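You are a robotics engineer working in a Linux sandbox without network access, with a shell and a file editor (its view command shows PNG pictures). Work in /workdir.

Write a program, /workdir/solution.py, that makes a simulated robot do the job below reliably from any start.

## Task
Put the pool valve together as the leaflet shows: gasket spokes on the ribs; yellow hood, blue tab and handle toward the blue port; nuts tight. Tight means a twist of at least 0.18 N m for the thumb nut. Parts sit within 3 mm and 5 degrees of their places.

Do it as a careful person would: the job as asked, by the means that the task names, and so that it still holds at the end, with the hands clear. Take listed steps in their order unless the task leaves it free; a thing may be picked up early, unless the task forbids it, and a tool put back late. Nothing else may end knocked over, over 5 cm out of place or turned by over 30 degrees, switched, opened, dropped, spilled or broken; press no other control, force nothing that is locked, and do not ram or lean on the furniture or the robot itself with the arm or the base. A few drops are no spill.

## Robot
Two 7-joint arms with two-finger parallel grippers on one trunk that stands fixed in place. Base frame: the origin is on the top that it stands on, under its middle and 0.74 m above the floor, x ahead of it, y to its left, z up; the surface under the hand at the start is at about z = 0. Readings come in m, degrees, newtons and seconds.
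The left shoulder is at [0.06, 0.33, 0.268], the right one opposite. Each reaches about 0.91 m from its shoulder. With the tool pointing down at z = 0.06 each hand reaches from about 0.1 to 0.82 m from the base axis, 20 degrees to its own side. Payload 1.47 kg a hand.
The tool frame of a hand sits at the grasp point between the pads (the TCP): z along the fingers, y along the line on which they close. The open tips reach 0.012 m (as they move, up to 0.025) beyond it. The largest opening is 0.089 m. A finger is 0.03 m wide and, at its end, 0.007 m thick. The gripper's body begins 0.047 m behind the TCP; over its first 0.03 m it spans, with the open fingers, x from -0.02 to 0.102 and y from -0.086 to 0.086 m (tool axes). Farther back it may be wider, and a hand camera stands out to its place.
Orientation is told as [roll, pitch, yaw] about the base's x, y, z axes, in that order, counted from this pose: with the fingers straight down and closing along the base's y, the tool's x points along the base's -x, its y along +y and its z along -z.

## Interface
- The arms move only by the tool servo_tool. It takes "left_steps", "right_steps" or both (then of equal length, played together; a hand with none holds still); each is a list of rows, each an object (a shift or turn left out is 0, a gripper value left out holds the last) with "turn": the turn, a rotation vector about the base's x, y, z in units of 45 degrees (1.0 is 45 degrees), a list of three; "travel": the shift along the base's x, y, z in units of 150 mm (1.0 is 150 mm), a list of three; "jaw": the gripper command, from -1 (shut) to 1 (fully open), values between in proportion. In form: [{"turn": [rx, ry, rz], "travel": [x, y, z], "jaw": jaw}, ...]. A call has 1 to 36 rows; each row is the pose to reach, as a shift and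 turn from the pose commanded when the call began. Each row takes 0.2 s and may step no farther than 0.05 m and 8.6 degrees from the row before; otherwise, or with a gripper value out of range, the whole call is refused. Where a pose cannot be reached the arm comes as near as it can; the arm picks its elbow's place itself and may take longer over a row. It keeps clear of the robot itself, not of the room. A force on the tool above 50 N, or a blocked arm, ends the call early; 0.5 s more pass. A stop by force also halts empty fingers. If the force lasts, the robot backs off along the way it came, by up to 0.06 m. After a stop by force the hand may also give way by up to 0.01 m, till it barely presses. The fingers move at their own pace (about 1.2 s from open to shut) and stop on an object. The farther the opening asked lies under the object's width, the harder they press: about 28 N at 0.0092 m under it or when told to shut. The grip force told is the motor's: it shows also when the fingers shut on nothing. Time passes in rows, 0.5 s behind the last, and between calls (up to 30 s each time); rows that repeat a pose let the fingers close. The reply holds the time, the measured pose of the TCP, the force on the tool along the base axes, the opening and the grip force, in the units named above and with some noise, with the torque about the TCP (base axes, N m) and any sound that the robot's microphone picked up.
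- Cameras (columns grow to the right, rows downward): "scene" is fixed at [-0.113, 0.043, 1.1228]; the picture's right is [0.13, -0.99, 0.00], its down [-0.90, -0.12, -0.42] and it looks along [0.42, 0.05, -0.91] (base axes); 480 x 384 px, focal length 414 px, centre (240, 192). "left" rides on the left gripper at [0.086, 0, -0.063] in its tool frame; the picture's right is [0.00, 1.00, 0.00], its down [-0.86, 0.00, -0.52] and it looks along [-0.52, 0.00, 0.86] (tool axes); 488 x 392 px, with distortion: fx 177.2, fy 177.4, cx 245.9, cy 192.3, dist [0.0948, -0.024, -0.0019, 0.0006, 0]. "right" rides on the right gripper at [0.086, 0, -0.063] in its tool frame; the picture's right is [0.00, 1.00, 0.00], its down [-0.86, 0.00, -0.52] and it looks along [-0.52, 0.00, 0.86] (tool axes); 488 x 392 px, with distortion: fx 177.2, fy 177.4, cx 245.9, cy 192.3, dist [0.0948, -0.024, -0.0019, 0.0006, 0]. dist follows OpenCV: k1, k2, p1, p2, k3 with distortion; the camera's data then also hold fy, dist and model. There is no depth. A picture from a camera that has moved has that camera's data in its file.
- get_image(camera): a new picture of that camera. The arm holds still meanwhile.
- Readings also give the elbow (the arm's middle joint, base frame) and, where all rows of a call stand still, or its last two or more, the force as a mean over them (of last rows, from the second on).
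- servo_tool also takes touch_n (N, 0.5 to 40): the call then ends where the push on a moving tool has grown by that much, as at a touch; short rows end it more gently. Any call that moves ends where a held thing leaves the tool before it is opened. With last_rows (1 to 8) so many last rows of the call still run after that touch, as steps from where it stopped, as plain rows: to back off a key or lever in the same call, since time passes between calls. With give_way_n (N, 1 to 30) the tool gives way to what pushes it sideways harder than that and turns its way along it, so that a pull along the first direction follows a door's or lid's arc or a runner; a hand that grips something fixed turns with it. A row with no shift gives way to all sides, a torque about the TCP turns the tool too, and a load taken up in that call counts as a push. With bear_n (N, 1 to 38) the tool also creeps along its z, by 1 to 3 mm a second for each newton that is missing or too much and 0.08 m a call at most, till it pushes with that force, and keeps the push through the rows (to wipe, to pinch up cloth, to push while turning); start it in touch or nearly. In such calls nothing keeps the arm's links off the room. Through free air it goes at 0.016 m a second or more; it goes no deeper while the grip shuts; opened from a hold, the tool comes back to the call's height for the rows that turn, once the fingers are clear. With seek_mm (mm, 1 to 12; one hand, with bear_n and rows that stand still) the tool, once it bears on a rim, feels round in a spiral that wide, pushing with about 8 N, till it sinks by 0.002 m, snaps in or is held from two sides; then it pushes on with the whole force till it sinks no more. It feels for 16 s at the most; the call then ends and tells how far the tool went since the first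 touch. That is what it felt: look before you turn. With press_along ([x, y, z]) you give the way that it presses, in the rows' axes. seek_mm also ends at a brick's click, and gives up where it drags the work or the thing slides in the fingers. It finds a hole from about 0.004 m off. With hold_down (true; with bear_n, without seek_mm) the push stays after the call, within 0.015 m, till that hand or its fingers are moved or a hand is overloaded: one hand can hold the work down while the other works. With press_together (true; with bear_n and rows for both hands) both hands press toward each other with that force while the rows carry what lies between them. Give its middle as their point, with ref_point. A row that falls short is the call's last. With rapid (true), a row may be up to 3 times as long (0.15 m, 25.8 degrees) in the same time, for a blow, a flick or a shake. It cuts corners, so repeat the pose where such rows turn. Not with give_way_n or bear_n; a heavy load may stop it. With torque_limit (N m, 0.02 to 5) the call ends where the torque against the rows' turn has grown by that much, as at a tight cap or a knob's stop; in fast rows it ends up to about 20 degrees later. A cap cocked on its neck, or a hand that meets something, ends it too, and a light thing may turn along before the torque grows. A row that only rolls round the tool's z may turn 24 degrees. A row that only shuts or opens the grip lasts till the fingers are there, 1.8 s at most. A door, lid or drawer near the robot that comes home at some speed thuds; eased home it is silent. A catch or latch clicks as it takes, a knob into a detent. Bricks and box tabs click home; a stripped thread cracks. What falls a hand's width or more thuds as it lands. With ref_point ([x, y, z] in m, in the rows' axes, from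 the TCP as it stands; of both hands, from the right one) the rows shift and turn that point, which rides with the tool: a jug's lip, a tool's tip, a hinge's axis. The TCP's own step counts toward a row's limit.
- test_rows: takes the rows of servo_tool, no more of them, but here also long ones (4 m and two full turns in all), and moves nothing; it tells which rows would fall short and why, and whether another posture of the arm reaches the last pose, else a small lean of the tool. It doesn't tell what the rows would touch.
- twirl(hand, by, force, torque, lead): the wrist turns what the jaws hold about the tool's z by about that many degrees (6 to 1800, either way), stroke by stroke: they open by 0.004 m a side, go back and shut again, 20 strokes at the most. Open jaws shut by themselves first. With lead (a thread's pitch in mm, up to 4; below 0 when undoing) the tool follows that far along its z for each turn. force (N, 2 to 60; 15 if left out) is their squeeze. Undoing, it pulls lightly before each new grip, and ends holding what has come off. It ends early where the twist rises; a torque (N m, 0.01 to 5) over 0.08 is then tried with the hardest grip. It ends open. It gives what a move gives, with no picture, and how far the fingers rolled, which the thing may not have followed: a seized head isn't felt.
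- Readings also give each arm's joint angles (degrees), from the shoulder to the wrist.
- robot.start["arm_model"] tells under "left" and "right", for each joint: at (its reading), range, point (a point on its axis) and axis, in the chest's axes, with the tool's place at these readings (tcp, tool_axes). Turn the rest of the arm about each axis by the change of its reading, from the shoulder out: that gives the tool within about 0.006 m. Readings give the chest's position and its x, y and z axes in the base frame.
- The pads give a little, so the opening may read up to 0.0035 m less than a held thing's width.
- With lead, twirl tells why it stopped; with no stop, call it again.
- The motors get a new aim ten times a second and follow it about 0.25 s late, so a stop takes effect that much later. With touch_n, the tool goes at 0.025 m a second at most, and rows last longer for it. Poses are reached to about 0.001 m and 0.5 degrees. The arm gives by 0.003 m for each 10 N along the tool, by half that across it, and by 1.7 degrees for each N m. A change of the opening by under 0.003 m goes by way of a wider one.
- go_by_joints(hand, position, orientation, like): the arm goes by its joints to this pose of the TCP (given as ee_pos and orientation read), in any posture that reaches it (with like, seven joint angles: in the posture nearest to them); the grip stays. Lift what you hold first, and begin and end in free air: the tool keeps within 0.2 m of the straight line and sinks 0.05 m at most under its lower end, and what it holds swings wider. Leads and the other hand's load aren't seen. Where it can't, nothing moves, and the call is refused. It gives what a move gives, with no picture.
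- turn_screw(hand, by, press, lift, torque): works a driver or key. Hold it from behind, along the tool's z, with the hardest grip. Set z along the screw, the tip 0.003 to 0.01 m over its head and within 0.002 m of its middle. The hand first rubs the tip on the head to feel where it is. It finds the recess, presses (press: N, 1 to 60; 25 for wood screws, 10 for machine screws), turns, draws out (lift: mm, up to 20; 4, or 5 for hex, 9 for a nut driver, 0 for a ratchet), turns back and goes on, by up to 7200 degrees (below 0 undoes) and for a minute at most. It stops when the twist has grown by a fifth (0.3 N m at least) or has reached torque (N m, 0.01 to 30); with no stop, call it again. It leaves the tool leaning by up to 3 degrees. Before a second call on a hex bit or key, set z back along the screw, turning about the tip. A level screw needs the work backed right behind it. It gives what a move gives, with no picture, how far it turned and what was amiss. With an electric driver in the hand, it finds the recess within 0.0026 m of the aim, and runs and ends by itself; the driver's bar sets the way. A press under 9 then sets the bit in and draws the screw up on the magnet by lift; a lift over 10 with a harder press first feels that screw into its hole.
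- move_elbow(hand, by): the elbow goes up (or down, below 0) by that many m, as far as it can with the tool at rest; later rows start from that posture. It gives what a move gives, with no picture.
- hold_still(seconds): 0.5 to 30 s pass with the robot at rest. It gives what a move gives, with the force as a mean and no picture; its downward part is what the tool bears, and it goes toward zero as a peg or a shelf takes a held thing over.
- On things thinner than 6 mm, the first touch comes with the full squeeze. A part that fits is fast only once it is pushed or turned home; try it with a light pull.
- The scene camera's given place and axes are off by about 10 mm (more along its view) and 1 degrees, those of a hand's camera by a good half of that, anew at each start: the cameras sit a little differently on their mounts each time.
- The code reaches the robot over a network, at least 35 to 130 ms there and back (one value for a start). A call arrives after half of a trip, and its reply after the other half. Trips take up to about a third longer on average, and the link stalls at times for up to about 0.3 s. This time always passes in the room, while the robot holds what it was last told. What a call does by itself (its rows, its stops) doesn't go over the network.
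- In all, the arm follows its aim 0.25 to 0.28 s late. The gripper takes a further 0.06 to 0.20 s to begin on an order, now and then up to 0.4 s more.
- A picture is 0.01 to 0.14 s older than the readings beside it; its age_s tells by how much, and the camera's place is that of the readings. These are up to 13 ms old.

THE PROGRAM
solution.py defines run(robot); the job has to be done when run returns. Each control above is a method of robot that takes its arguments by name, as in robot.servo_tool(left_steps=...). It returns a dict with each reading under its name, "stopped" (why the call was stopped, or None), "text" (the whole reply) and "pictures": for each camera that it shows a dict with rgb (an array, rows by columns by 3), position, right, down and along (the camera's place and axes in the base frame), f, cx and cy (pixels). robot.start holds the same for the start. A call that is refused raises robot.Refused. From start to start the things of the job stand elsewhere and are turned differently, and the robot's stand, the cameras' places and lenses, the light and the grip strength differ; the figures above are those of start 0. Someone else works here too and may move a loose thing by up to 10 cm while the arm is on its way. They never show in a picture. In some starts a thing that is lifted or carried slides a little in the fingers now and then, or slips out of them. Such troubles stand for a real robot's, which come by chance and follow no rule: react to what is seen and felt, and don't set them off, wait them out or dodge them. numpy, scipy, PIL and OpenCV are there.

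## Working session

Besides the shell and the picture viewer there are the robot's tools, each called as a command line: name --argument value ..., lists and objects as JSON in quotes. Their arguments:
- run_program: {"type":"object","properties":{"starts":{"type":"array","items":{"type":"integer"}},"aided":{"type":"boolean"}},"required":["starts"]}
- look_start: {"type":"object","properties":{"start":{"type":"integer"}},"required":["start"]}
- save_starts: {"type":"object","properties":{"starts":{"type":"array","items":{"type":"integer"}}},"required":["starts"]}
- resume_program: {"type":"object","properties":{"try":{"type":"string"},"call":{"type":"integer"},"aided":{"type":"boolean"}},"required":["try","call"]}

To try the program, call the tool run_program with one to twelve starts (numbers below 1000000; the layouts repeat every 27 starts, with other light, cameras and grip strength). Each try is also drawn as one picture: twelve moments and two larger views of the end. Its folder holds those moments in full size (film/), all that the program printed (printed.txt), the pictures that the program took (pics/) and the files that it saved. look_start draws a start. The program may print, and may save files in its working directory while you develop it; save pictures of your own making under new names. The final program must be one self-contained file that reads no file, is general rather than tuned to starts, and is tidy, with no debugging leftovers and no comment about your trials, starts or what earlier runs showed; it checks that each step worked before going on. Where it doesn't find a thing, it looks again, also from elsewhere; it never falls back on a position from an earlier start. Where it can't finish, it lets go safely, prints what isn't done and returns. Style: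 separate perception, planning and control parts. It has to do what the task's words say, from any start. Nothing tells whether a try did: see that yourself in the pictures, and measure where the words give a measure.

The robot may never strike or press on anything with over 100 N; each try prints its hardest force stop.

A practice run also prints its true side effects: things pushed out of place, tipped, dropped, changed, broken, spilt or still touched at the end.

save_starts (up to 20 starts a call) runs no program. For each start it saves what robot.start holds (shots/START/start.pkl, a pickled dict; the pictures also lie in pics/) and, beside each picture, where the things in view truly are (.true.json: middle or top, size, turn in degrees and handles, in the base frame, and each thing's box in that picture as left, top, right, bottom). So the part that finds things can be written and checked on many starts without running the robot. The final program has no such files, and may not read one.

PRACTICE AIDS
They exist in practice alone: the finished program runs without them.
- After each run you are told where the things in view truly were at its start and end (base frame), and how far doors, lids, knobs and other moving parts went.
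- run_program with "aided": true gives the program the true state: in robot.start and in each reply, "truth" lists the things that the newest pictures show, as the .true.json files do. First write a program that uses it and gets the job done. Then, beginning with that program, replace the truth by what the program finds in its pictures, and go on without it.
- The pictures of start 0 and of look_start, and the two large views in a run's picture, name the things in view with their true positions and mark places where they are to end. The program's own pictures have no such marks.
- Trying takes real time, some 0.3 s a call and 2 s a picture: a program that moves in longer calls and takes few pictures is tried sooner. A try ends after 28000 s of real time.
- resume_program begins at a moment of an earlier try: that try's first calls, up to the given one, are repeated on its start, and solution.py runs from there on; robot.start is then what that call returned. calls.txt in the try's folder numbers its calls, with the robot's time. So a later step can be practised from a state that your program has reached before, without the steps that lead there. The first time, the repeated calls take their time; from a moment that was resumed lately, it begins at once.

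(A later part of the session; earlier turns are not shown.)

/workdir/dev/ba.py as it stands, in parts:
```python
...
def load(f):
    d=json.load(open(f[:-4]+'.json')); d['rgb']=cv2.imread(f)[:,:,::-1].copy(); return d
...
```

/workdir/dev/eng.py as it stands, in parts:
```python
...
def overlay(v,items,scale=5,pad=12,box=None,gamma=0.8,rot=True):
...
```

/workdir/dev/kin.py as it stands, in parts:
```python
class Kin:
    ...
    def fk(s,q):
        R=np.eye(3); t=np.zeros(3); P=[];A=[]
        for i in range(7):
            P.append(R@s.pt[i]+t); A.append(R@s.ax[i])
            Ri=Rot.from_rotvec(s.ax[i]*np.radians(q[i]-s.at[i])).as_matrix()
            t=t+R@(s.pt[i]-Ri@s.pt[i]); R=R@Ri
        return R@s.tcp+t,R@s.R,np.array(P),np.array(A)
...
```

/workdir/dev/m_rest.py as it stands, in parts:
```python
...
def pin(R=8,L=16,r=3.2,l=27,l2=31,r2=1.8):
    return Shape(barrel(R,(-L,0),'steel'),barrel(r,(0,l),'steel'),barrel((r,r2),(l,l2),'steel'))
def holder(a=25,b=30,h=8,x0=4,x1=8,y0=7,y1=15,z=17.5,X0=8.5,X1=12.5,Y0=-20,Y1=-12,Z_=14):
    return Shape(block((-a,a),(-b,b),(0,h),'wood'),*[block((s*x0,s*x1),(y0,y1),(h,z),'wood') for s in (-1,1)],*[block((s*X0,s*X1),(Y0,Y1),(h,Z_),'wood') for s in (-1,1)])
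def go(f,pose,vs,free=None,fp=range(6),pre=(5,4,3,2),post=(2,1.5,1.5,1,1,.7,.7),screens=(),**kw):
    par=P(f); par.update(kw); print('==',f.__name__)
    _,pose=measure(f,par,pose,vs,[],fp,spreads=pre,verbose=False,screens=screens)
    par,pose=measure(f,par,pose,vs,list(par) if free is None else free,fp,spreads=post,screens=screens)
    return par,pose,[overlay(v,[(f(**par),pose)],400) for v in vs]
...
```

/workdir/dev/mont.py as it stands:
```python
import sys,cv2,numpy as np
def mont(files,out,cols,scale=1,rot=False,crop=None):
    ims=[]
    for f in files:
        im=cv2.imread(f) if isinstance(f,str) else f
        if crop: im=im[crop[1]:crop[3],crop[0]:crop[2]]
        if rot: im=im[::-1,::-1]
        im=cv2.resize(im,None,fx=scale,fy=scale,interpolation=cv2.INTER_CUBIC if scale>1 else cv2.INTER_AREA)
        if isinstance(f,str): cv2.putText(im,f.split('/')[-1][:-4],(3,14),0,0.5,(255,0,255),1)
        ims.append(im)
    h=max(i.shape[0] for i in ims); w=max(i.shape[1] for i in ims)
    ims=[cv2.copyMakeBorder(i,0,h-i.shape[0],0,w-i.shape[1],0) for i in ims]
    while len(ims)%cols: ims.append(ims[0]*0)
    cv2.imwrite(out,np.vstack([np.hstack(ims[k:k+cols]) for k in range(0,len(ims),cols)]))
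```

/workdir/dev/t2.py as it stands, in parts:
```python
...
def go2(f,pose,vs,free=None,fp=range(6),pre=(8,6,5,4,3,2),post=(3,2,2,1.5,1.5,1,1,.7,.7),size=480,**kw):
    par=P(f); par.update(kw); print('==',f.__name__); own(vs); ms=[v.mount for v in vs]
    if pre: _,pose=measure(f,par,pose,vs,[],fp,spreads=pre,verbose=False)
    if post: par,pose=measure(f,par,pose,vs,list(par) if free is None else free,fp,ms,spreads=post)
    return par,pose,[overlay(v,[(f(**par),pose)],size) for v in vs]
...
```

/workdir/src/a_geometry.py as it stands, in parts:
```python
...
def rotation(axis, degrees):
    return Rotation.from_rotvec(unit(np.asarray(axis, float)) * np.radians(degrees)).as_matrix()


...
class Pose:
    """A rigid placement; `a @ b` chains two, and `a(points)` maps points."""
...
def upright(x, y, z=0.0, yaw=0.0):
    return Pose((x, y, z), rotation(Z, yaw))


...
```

View /tmp/a.png

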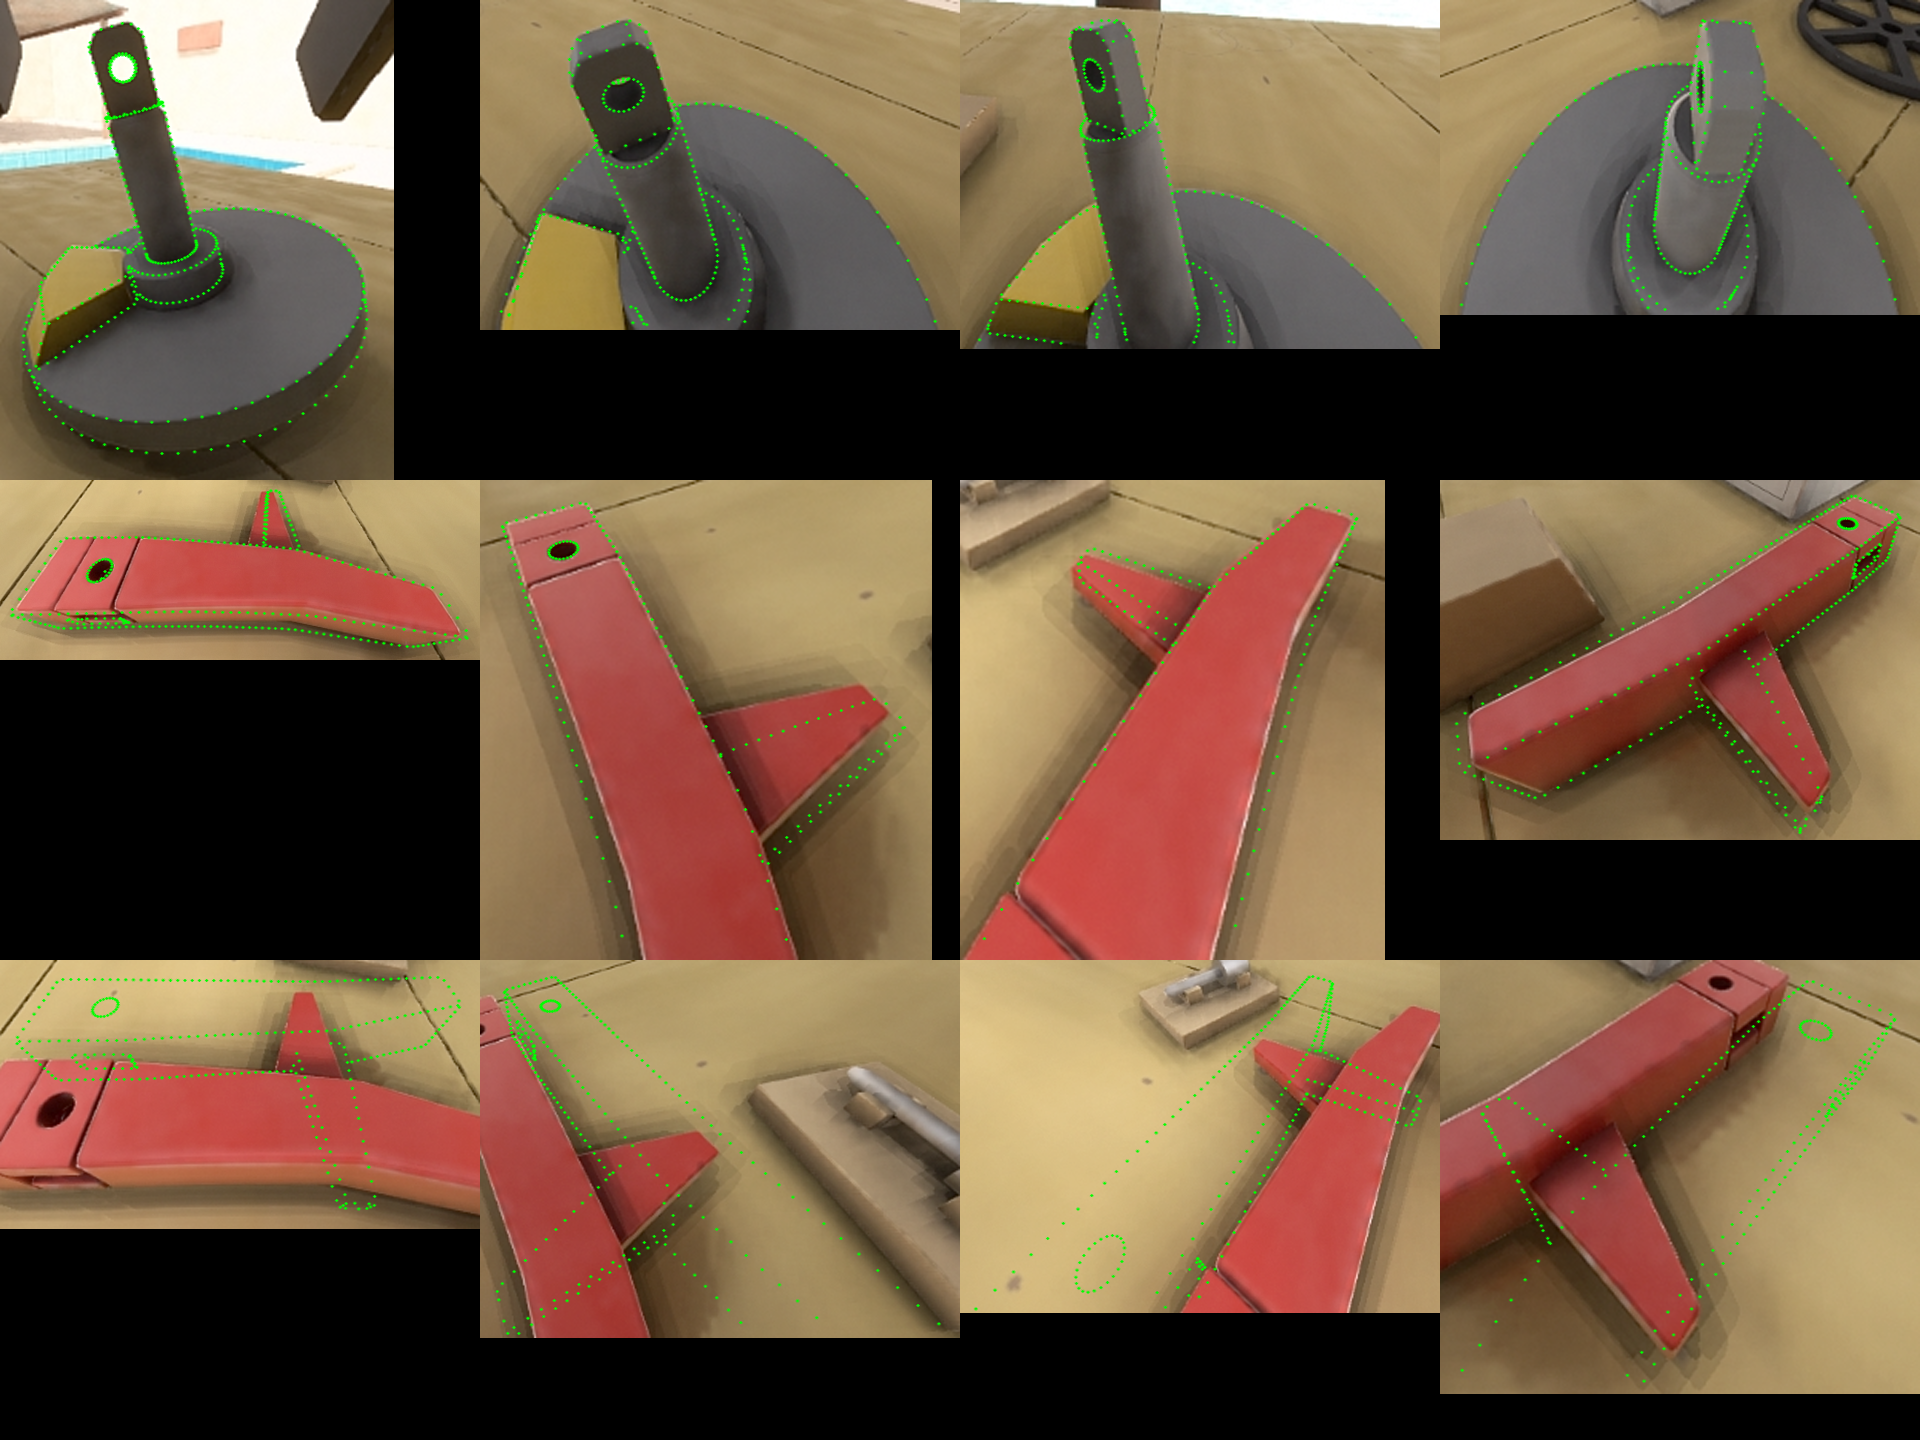

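```bash
cd /workdir/dev && cat > t3.py <<'E'
from t2 import *
I=[]
vs=W('036_left','021_left','026_left','031_left')
R=rotation([np.cos(np.radians(240)),np.sin(np.radians(240)),0],16)@rotation(Z,142)
p=Pose(np.array([.476,.406,.052])-R@np.array([0,0,.039]),R)
I+=go2(rotor,p,vs,free=[k for k in P(rotor) if k!='R'],t=9,cr=17,ch=19,sr=8.9,sh=68,H=91,hz=80.3,r0=18,r1=54,r2=47,ang=32,hh=19.5,size=400)[2][:2]
vs=W('106_right','111_right','116_right','120_right')
R=rotation(Z,179)@rotation(X,90); p=Pose(np.array([.541,-.16,.0125])-R@np.array([.046,0,-.003]),R)
I+=go2(handle,p,vs,free=[k for k in P(handle) if k not in('x0',)],fp=[0,1,5],a0=52,a1=74,b0=64,b1=70,zb=3,zt=21,eb=16,et=27,size=400,post=(5,4,3,3,2,2,1.5,1.5,1,1,.7,.7))[2]
vs=W('072_right','077_right','082_right','087_right','092_right')
R=rotation(Z,-106)@rotation(X,-90); p=Pose(np.array([.492,-.241,.018])-R@np.array([0,0,.0075]),R)
a=go2(pin,p,vs,fp=[0,1,5],free=['L','r','l','l2','r2'],size=400,post=(8,6,5,4,3,3,2,2,1.5,1.5,1,1,.7,.7)); 
b=go(holder,upright(.492,-.241,0,-106),vs,fp=[0,1,5],screens=[(pin(**a[0]),a[1])],post=(8,6,5,4,3,3,2,2,1.5,1))
I+=[overlay(v,[(pin(**a[0]),a[1]),(holder(**b[0]),b[1])],400) for v in vs]
I+=[cv2.resize(cv2.imread('/workdir/runs/006_start12/pics/077_right.png')[150:230,30:140][::-1,::-1],None,fx=3.6,fy=3.6,interpolation=cv2.INTER_CUBIC)]
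mont(I,'/tmp/a.png',4)
E
python3 t3.py | grep -v mount
```

```text
== rotor
[('036_left', 421, 0.57, 0.26), ('021_left', 285, 0.43, 0.32), ('026_left', 252, 0.5, 0.28), ('031_left', 277, 0.57, 0.22)]
pose [485.62 402.52  14.79] yaw 141.55 tilt 15.95
t=8.09(0.07), cr=17.83(0.02), ch=18.36(0.08), sr=8.92(0.01), sh=66.91(0.09), H=90.19(0.09), tw=7.62(0.02), tt=3.80(0.02), hz=79.46(0.09), hr=3.77(0.02), c=2.80(0.06), r0=18.65(1.34), r1=54.86(0.12), r2=48.30(0.09), ang=31.80(0.10), hh=18.30(0.09)
== handle
[('106_right', 266, 0.57, 0.27), ('111_right', 192, 0.74, 0.19), ('116_right', 153, 0.69, 0.21), ('120_right', 279, 0.5, 0.3)]
pose [ 587.27 -157.66   12.5 ] yaw 178.30 tilt 90.00
x1=114.12(0.33), w=12.24(0.06), H=23.95(0.07), sx=7.72(0.12), sy=5.20(0.13), hz=12.47(0.05), hr=3.90(0.02), xk=72.91(0.27), zb=3.49(0.10), zt=21.79(0.11), eb=13.97(0.15), et=26.52(0.16), a0=52.45(0.16), a1=75.63(0.21), b0=64.35(0.19), b1=71.27(0.20), tz=-34.43(0.15), tw=3.53(0.06)
== pin
[('072_right', 64, 0.76, 0.16), ('077_right', 148, 0.21, 0.44), ('082_right', 75, 0.71, 0.17), ('087_right', 84, 0.68, 0.19), ('092_right', 144, 0.51, 0.25)]
pose [ 485.53 -239.64   18.  ] yaw -107.02 tilt 90.00
L=15.36(0.03), r=3.01(0.01), l=28.63(0.05), l2=31.23(0.04), r2=1.52(0.03)
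== holder
[('072_right', 92, 0.52, 0.4), ('077_right', 67, 0.39, 0.44), ('082_right', 84, 0.67, 0.29), ('087_right', 81, 0.53, 0.38), ('092_right', 60, 0.47, 0.4)]
pose [ 493.01 -241.88    0.  ] yaw -107.02 tilt 0.00
a=24.95(0.02), b=29.84(0.02), h=9.60(0.03), x0=3.70(0.02), x1=6.92(0.01), y0=7.63(0.03), y1=15.74(0.03), z=17.89(0.02), X0=10.45(1.34), X1=10.50(1.34), Y0=-19.46(0.63), Y1=-11.28(0.35), Z_=15.05(1.14)
```

View /tmp/a.png

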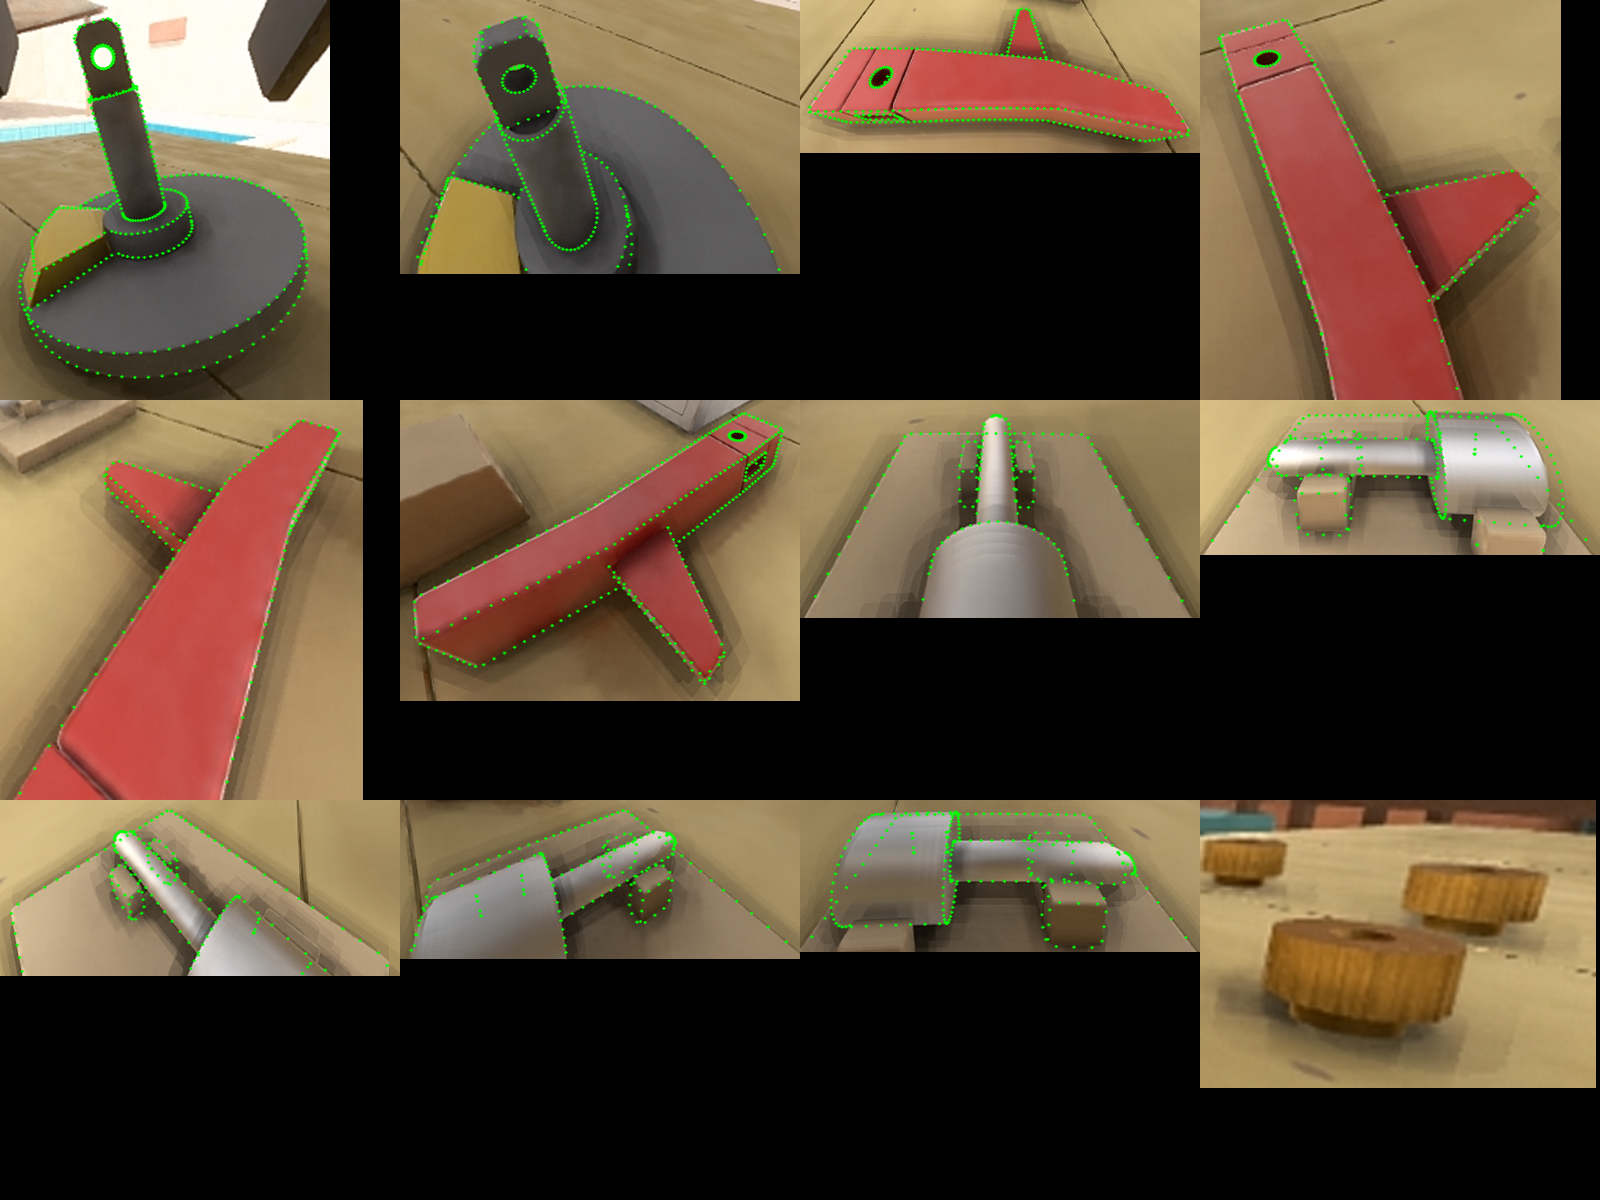

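```bash
cd /workdir && tail -48 runs/007_start22/printed.txt | cut -c1-260; python3 -c "
import pickle,numpy as np
r=pickle.load(open('shots/0/start.pkl','rb'))
for k,v in r['arm_model']['left'].items(): print(k,v)
exec(open('dev/xlib.py').read()); exec(open('dev/kin.py').read())
for s in ('left','right'):
  k=Kin(r['arm_model'][s]); t,R,P,A=k.fk(np.zeros(7)); print(t.round(4),R.round(3),P.round(4),A.round(3),sep='\n')
"
```

```text
left_ee_pos: [0.2999, 0.3998, 0.3004]
left_orientation: [-0.2, 0.0, 89.9]
left_contact_force: [-0.8, -0.1, 0.3]
left_torque: [0.0, 0.04, -0.02]
left_finger_gap: 0.0888
left_gripper_force: 0.0
left_joint angles: [-16.1, -46.4, -0.1, 142.8, 0.0, 83.4, -106.3]
left_elbow: [-0.1095, 0.2788, 0.5074]
right_ee_pos: [0.3991, -0.4188, 0.0245]
right_orientation: [0.0, 0.0, -90.0]
right_contact_force: [-0.4, -0.9, 0.7]
right_torque: [0.02, -0.04, -0.04]
right_finger_gap: 0.0
right_gripper_force: 20.8
right_joint angles: [-12.8, 3.6, -1.8, 153.6, 0.2, 22.8, -104.8]
right_elbow: [0.1292, -0.3471, 0.5565]
right joints allow a turn about the tool's z of: [280.0, -70.0]
chest position: [-0.0001, -0.0002, 0.2681]
chest axes: [[1.0, 0.0, 0.0], [0.0, 1.0, 0.0], [0.0, 0.0, 1.0]]
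stopped in row 13 (right hand): the force on the tool changed by as much as was asked; the commanded pose now lies on the row's line, as far along as the tool got
held [0.1 0.  0.1] [0.0, 0.0, -90.0] [0.2 0.4 0. ] 158.6 [ 0.3992 -0.4188  0.0246]
up5 [ 0.8 -1.2 -0.4] [0.0, 0.0, -90.0] [ 0.5  0.8 -0.7] 159.4 [ 0.3999 -0.42    0.0291]
bear [ 0.8 -1.4 -2.6] [0.1, 0.0, -90.0] [-2.1 -0.4  9.5] 163.1 [ 0.4008 -0.4214  0.0244]
clock: 163.1
left_ee_pos: [0.2999, 0.3998, 0.3004]
left_orientation: [-0.2, 0.0, 89.9]
left_contact_force: [0.0, -0.3, 0.9]
left_mean force: [0.09, -0.07, 0.0]
left_torque: [0.05, 0.04, 0.02]
left_finger_gap: 0.0888
left_gripper_force: 0.1
left_joint angles: [-16.1, -46.4, -0.1, 142.8, 0.0, 83.4, -106.3]
left_elbow: [-0.1095, 0.2788, 0.5074]
right_ee_pos: [0.4008, -0.4214, 0.0244]
right_orientation: [0.1, 0.0, -90.0]
right_contact_force: [-2.1, -0.4, 9.5]
right_mean force: [-2.72, 0.6, 9.42]
right_torque: [0.04, 0.06, -0.04]
right_finger_gap: 0.0
right_gripper_force: 19.7
right_joint angles: [-13.0, 3.9, -1.9, 153.3, 0.4, 22.7, -105.3]
right_elbow: [0.1331, -0.3476, 0.5551]
right joints allow a turn about the tool's z of: [280.0, -70.0]
chest position: [-0.0001, -0.0002, 0.2681]
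chest axes: [[1.0, 0.0, 0.0001], [0.0, 1.0, -0.0001], [-0.0001, 0.0001, 1.0]]
held [ 0.8 -1.4 -2.6] [0.1, 0.0, -90.0] [-2.7  1.1 11. ] 164.7 [ 0.4008 -0.4214  0.0244]
up [-0.5  0.1 -3.5] [0.0, 0.0, -89.9] [-0.5 -0.1  0.9] 165.5 [ 0.4003 -0.4213  0.0409]
{'stopped': None, 'text': "right hand would fall short: row 1, 2 (row 1: the arm would meet the robot's body; short by 0.13 m and 0.0 degrees; no clear posture reaches the last pose from here)", 'right hand would fall short': "row 1, 2 (row 1: the arm would me
at [9.27, 11.08, 21.28, 83.68, -4.0, 85.99, -149.55]
range [[-175.0, 175.0], [-116.0, 118.0], [-175.0, 175.0], [-3.0, 181.0], [-175.0, 175.0], [-95.0, 178.0], [-175.0, 175.0]]
point [[0.06, 0.33, 0.0], [0.06, 0.33, 0.0], [0.1155, 0.3209, 0.2876], [0.1599, 0.2944, 0.2782], [0.4617, 0.1231, 0.3314], [0.4617, 0.1231, 0.3314], [0.5272, 0.0845, 0.2344]]
axis [[0.0, 0.0, -1.0], [0.1611, 0.9869, 0.0], [-0.1896, 0.031, -0.9814], [0.5016, 0.8623, -0.0697], [-0.8598, 0.5058, 0.0698], [0.507, 0.8619, -0.0001], [0.0, 0.0002, 1.0]]
slides [False, False, False, False, False, False, False]
tcp [0.5272, 0.0845, 0.0846]
tool_axes [[-1.0, 0.0003, 0.0], [0.0003, 1.0, -0.0002], [0.0, -0.0002, -1.0]]
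[-0.0411  0.3299  1.1503]
[[-1.  0. -0.]
 [-0. -1. -0.]
 [-0. -0.  1.]]
[[ 0.06    0.33    0.268 ]
 [ 0.06    0.33    0.268 ]
 [ 0.0599  0.33    0.561 ]
 [ 0.1125  0.33    0.5611]
 [ 0.0349  0.33    0.9035]
 [ 0.0349  0.33    0.9035]
 [-0.0411  0.3299  1.0005]]
[[ 0.  0. -1.]
 [ 0.  1.  0.]
 [ 0.  0. -1.]
 [-0.  1.  0.]
 [ 0.  0. -1.]
 [-0.  1.  0.]
 [ 0.  0. -1.]]
[-0.0409 -0.3298  1.1504]
[[-1. -0. -0.]
 [ 0. -1.  0.]
 [-0.  0.  1.]]
[[ 0.06   -0.33    0.268 ]
 [ 0.06   -0.33    0.268 ]
 [ 0.06   -0.33    0.561 ]
 [ 0.1126 -0.33    0.5611]
 [ 0.0351 -0.33    0.9036]
 [ 0.0351 -0.33    0.9036]
 [-0.0409 -0.3299  1.0006]]
[[ 0.  0.  1.]
 [-0.  1.  0.]
 [ 0. -0.  1.]
 [ 0.  1. -0.]
 [-0.  0.  1.]
 [ 0.  1. -0.]
 [-0.  0.  1.]]
```

```bash
cd /workdir && grep -E "^(at|\[|   held|touch|held|up|bear)" runs/007_start22/printed.txt | cut -c1-120; tail -3 runs/007_start22/printed.txt | cut -c1-900;  python3 -c "
import sys; sys.path.append('dev')
from mont import mont
mont(['runs/007_start22/film/'+f for f in sorted(__import__('os').listdir('runs/007_start22/film'))[:3]]+['shots/%d/pics/000_scene.png'%n for n in (4,5,10,11,7)],'/tmp/a.png',4,0.95)
"
```

```text
at [0.8 0.  0. ] [0.0, 0.0, -90.0] [-0.6 -0.5  0.3] 120.9 [ 0.4008 -0.42    0.05  ]
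[0.5, 0, 0] [ 0.2  0.  -0.1] [0.0, 0.0, -90.0] [ 0.8 -1.7  0. ] 121.7 [ 0.4007 -0.42    0.0499]
   held [ 0.2  0.  -0.1] [0.0, 0.0, -90.0] [ 0.6  0.2 -0.4] 122.8 [ 0.4007 -0.42    0.0499]
[0.5, 0, 0] [-0.3  0.  -0.1] [0.0, 0.0, -90.0] [ 0.2  0.6 -0.1] 123.6 [ 0.4007 -0.42    0.0499]
   held [-0.3  0.  -0.1] [0.0, 0.0, -90.0] [-0.2  0.2 -0.9] 124.7 [ 0.4007 -0.42    0.0499]
[-0.3, 0, 0] [ 0.   0.  -0.1] [0.0, 0.0, -90.0] [ 0.2 -1.1 -0.3] 125.6 [ 0.4007 -0.42    0.0499]
   held [ 0.   0.  -0.1] [0.0, 0.0, -90.0] [ 0.   0.2 -1.4] 126.7 [ 0.4007 -0.42    0.0499]
[-0.3, 0, 0] [ 0.3  0.  -0.1] [0.0, 0.0, -90.0] [ 0.  -0.1  0.3] 127.5 [ 0.4007 -0.42    0.0499]
   held [ 0.3  0.  -0.1] [0.0, 0.0, -90.0] [-0.6 -0.2  0.2] 128.6 [ 0.4007 -0.42    0.0499]
[0, 0.5, 0] [0.7 0.4 0.2] [0.0, 0.0, -90.0] [-1.  -0.4 -0.1] 129.5 [ 0.4011 -0.4191  0.0502]
   held [0.7 0.3 0.2] [0.0, 0.0, -90.0] [-0.6 -0.6  0.3] 130.6 [ 0.4011 -0.4192  0.0502]
[0, 0.5, 0] [-0.1  1.   0.9] [0.0, 0.0, -90.0] [-0.7 -0.8 -0.3] 131.4 [ 0.4003 -0.418   0.0509]
   held [-0.2  1.   0.9] [0.0, 0.0, -90.0] [0.5 0.5 0.8] 132.5 [ 0.4002 -0.418   0.0509]
[0, -0.3, 0] [-0.5  0.5  0.9] [0.0, 0.0, -89.9] [-0.2  0.5 -0.4] 133.3 [ 0.3999 -0.4188  0.0509]
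   held [-0.5  0.5  0.9] [0.0, 0.0, -90.0] [ 0.3  0.2 -0.2] 134.4 [ 0.3999 -0.4188  0.0509]
[0, -0.3, 0] [ 0.7  0.5 -0.2] [0.0, 0.0, -90.0] [-0.3  0.4 -0.2] 135.3 [ 0.4011 -0.4191  0.0498]
   held [ 0.7  0.5 -0.3] [0.0, 0.0, -90.0] [ 0.5  0.1 -0.5] 136.4 [ 0.4011 -0.4191  0.0497]
[0, 0, 0.5] [ 0.7  0.5 -0.8] [0.0, 0.0, -90.0] [0.5 0.2 0. ] 137.2 [ 0.4011 -0.4191  0.0497]
   held [ 0.7  0.5 -0.8] [0.0, 0.0, -90.0] [-0.2 -0.2  1.1] 138.3 [ 0.4011 -0.4191  0.0497]
[0, 0, -0.5] [ 0.7  0.5 -0.3] [0.0, 0.0, -90.0] [-0.6  0.1 -0.8] 139.2 [ 0.4011 -0.4191  0.0497]
   held [ 0.7  0.5 -0.3] [0.0, 0.0, -90.0] [ 0.1 -0.1  0. ] 140.3 [ 0.4011 -0.4191  0.0497]
[0, 0, -0.3] [0.7 0.5 0. ] [0.0, 0.0, -90.0] [-0.4  0.  -0.2] 141.1 [ 0.4011 -0.4191  0.0497]
   held [0.7 0.5 0. ] [0.0, 0.0, -90.0] [-1.   0.2  1. ] 142.2 [ 0.4011 -0.4191  0.0497]
[5, 0, 0] [0.6 0.3 0.1] [0.0, 0.0, -90.0] [-0.1 -0.4 -0.3] 143.1 [ 0.406  -0.4193  0.0498]
   held [0.6 0.3 0.1] [0.0, 0.0, -90.0] [-0.7 -0.3 -0.1] 144.2 [ 0.406  -0.4193  0.0498]
[0, 5, 0] [0.6 0.  0. ] [0.0, 0.0, -89.9] [-0.1  0.6  1.1] 145.0 [ 0.406  -0.4146  0.0497]
   held [ 0.6 -0.1  0. ] [0.0, 0.0, -90.0] [-0.1 -0.1 -0.4] 146.1 [ 0.406  -0.4147  0.0497]
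[-5, -5, 0] [ 0.7 -0.1  0.1] [0.0, 0.0, -90.0] [-0.8 -0.1  0.6] 146.9 [ 0.4011 -0.4197  0.0498]
   held [ 0.6  0.1 -0.1] [0.0, 0.0, -90.0] [ 0.1 -0.3  0.4] 148.1 [ 0.401  -0.4195  0.0496]
touch [0. 0. 0.] [0.0, 0.0, -90.0] [-1.4 -0.7  1. ] 150.5 [ 0.4004 -0.4207  0.0245]
held [-0.8  0.2 -0.1] [0.0, 0.0, -90.0] [ 0.9  0.4 -0.1] 152.2 [ 0.3996 -0.4205  0.0244]
up5 [-0.8  1.6 -0. ] [0.0, 0.0, -89.9] [ 0.1 -0.4  1.1] 153.0 [ 0.3996 -0.4191  0.0295]
touch [0. 0. 0.] [0.0, 0.0, -90.0] [-0.4 -0.9  0.7] 156.9 [ 0.3991 -0.4188  0.0245]
held [0.1 0.  0.1] [0.0, 0.0, -90.0] [0.2 0.4 0. ] 158.6 [ 0.3992 -0.4188  0.0246]
up5 [ 0.8 -1.2 -0.4] [0.0, 0.0, -90.0] [ 0.5  0.8 -0.7] 159.4 [ 0.3999 -0.42    0.0291]
bear [ 0.8 -1.4 -2.6] [0.1, 0.0, -90.0] [-2.1 -0.4  9.5] 163.1 [ 0.4008 -0.4214  0.0244]
held [ 0.8 -1.4 -2.6] [0.1, 0.0, -90.0] [-2.7  1.1 11. ] 164.7 [ 0.4008 -0.4214  0.0244]
up [-0.5  0.1 -3.5] [0.0, 0.0, -89.9] [-0.5 -0.1  0.9] 165.5 [ 0.4003 -0.4213  0.0409]
held [ 0.8 -1.4 -2.6] [0.1, 0.0, -90.0] [-2.7  1.1 11. ] 164.7 [ 0.4008 -0.4214  0.0244]
up [-0.5  0.1 -3.5] [0.0, 0.0, -89.9] [-0.5 -0.1  0.9] 165.5 [ 0.4003 -0.4213  0.0409]
{'stopped': None, 'text': "right hand would fall short: row 1, 2 (row 1: the arm would meet the robot's body; short by 0.13 m and 0.0 degrees; no clear posture reaches the last pose from here)", 'right hand would fall short': "row 1, 2 (row 1: the arm would meet the robot's body; short by 0.13 m and 0.0 degrees; no clear posture reaches the last pose from here)", 'pictures': {}}
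```

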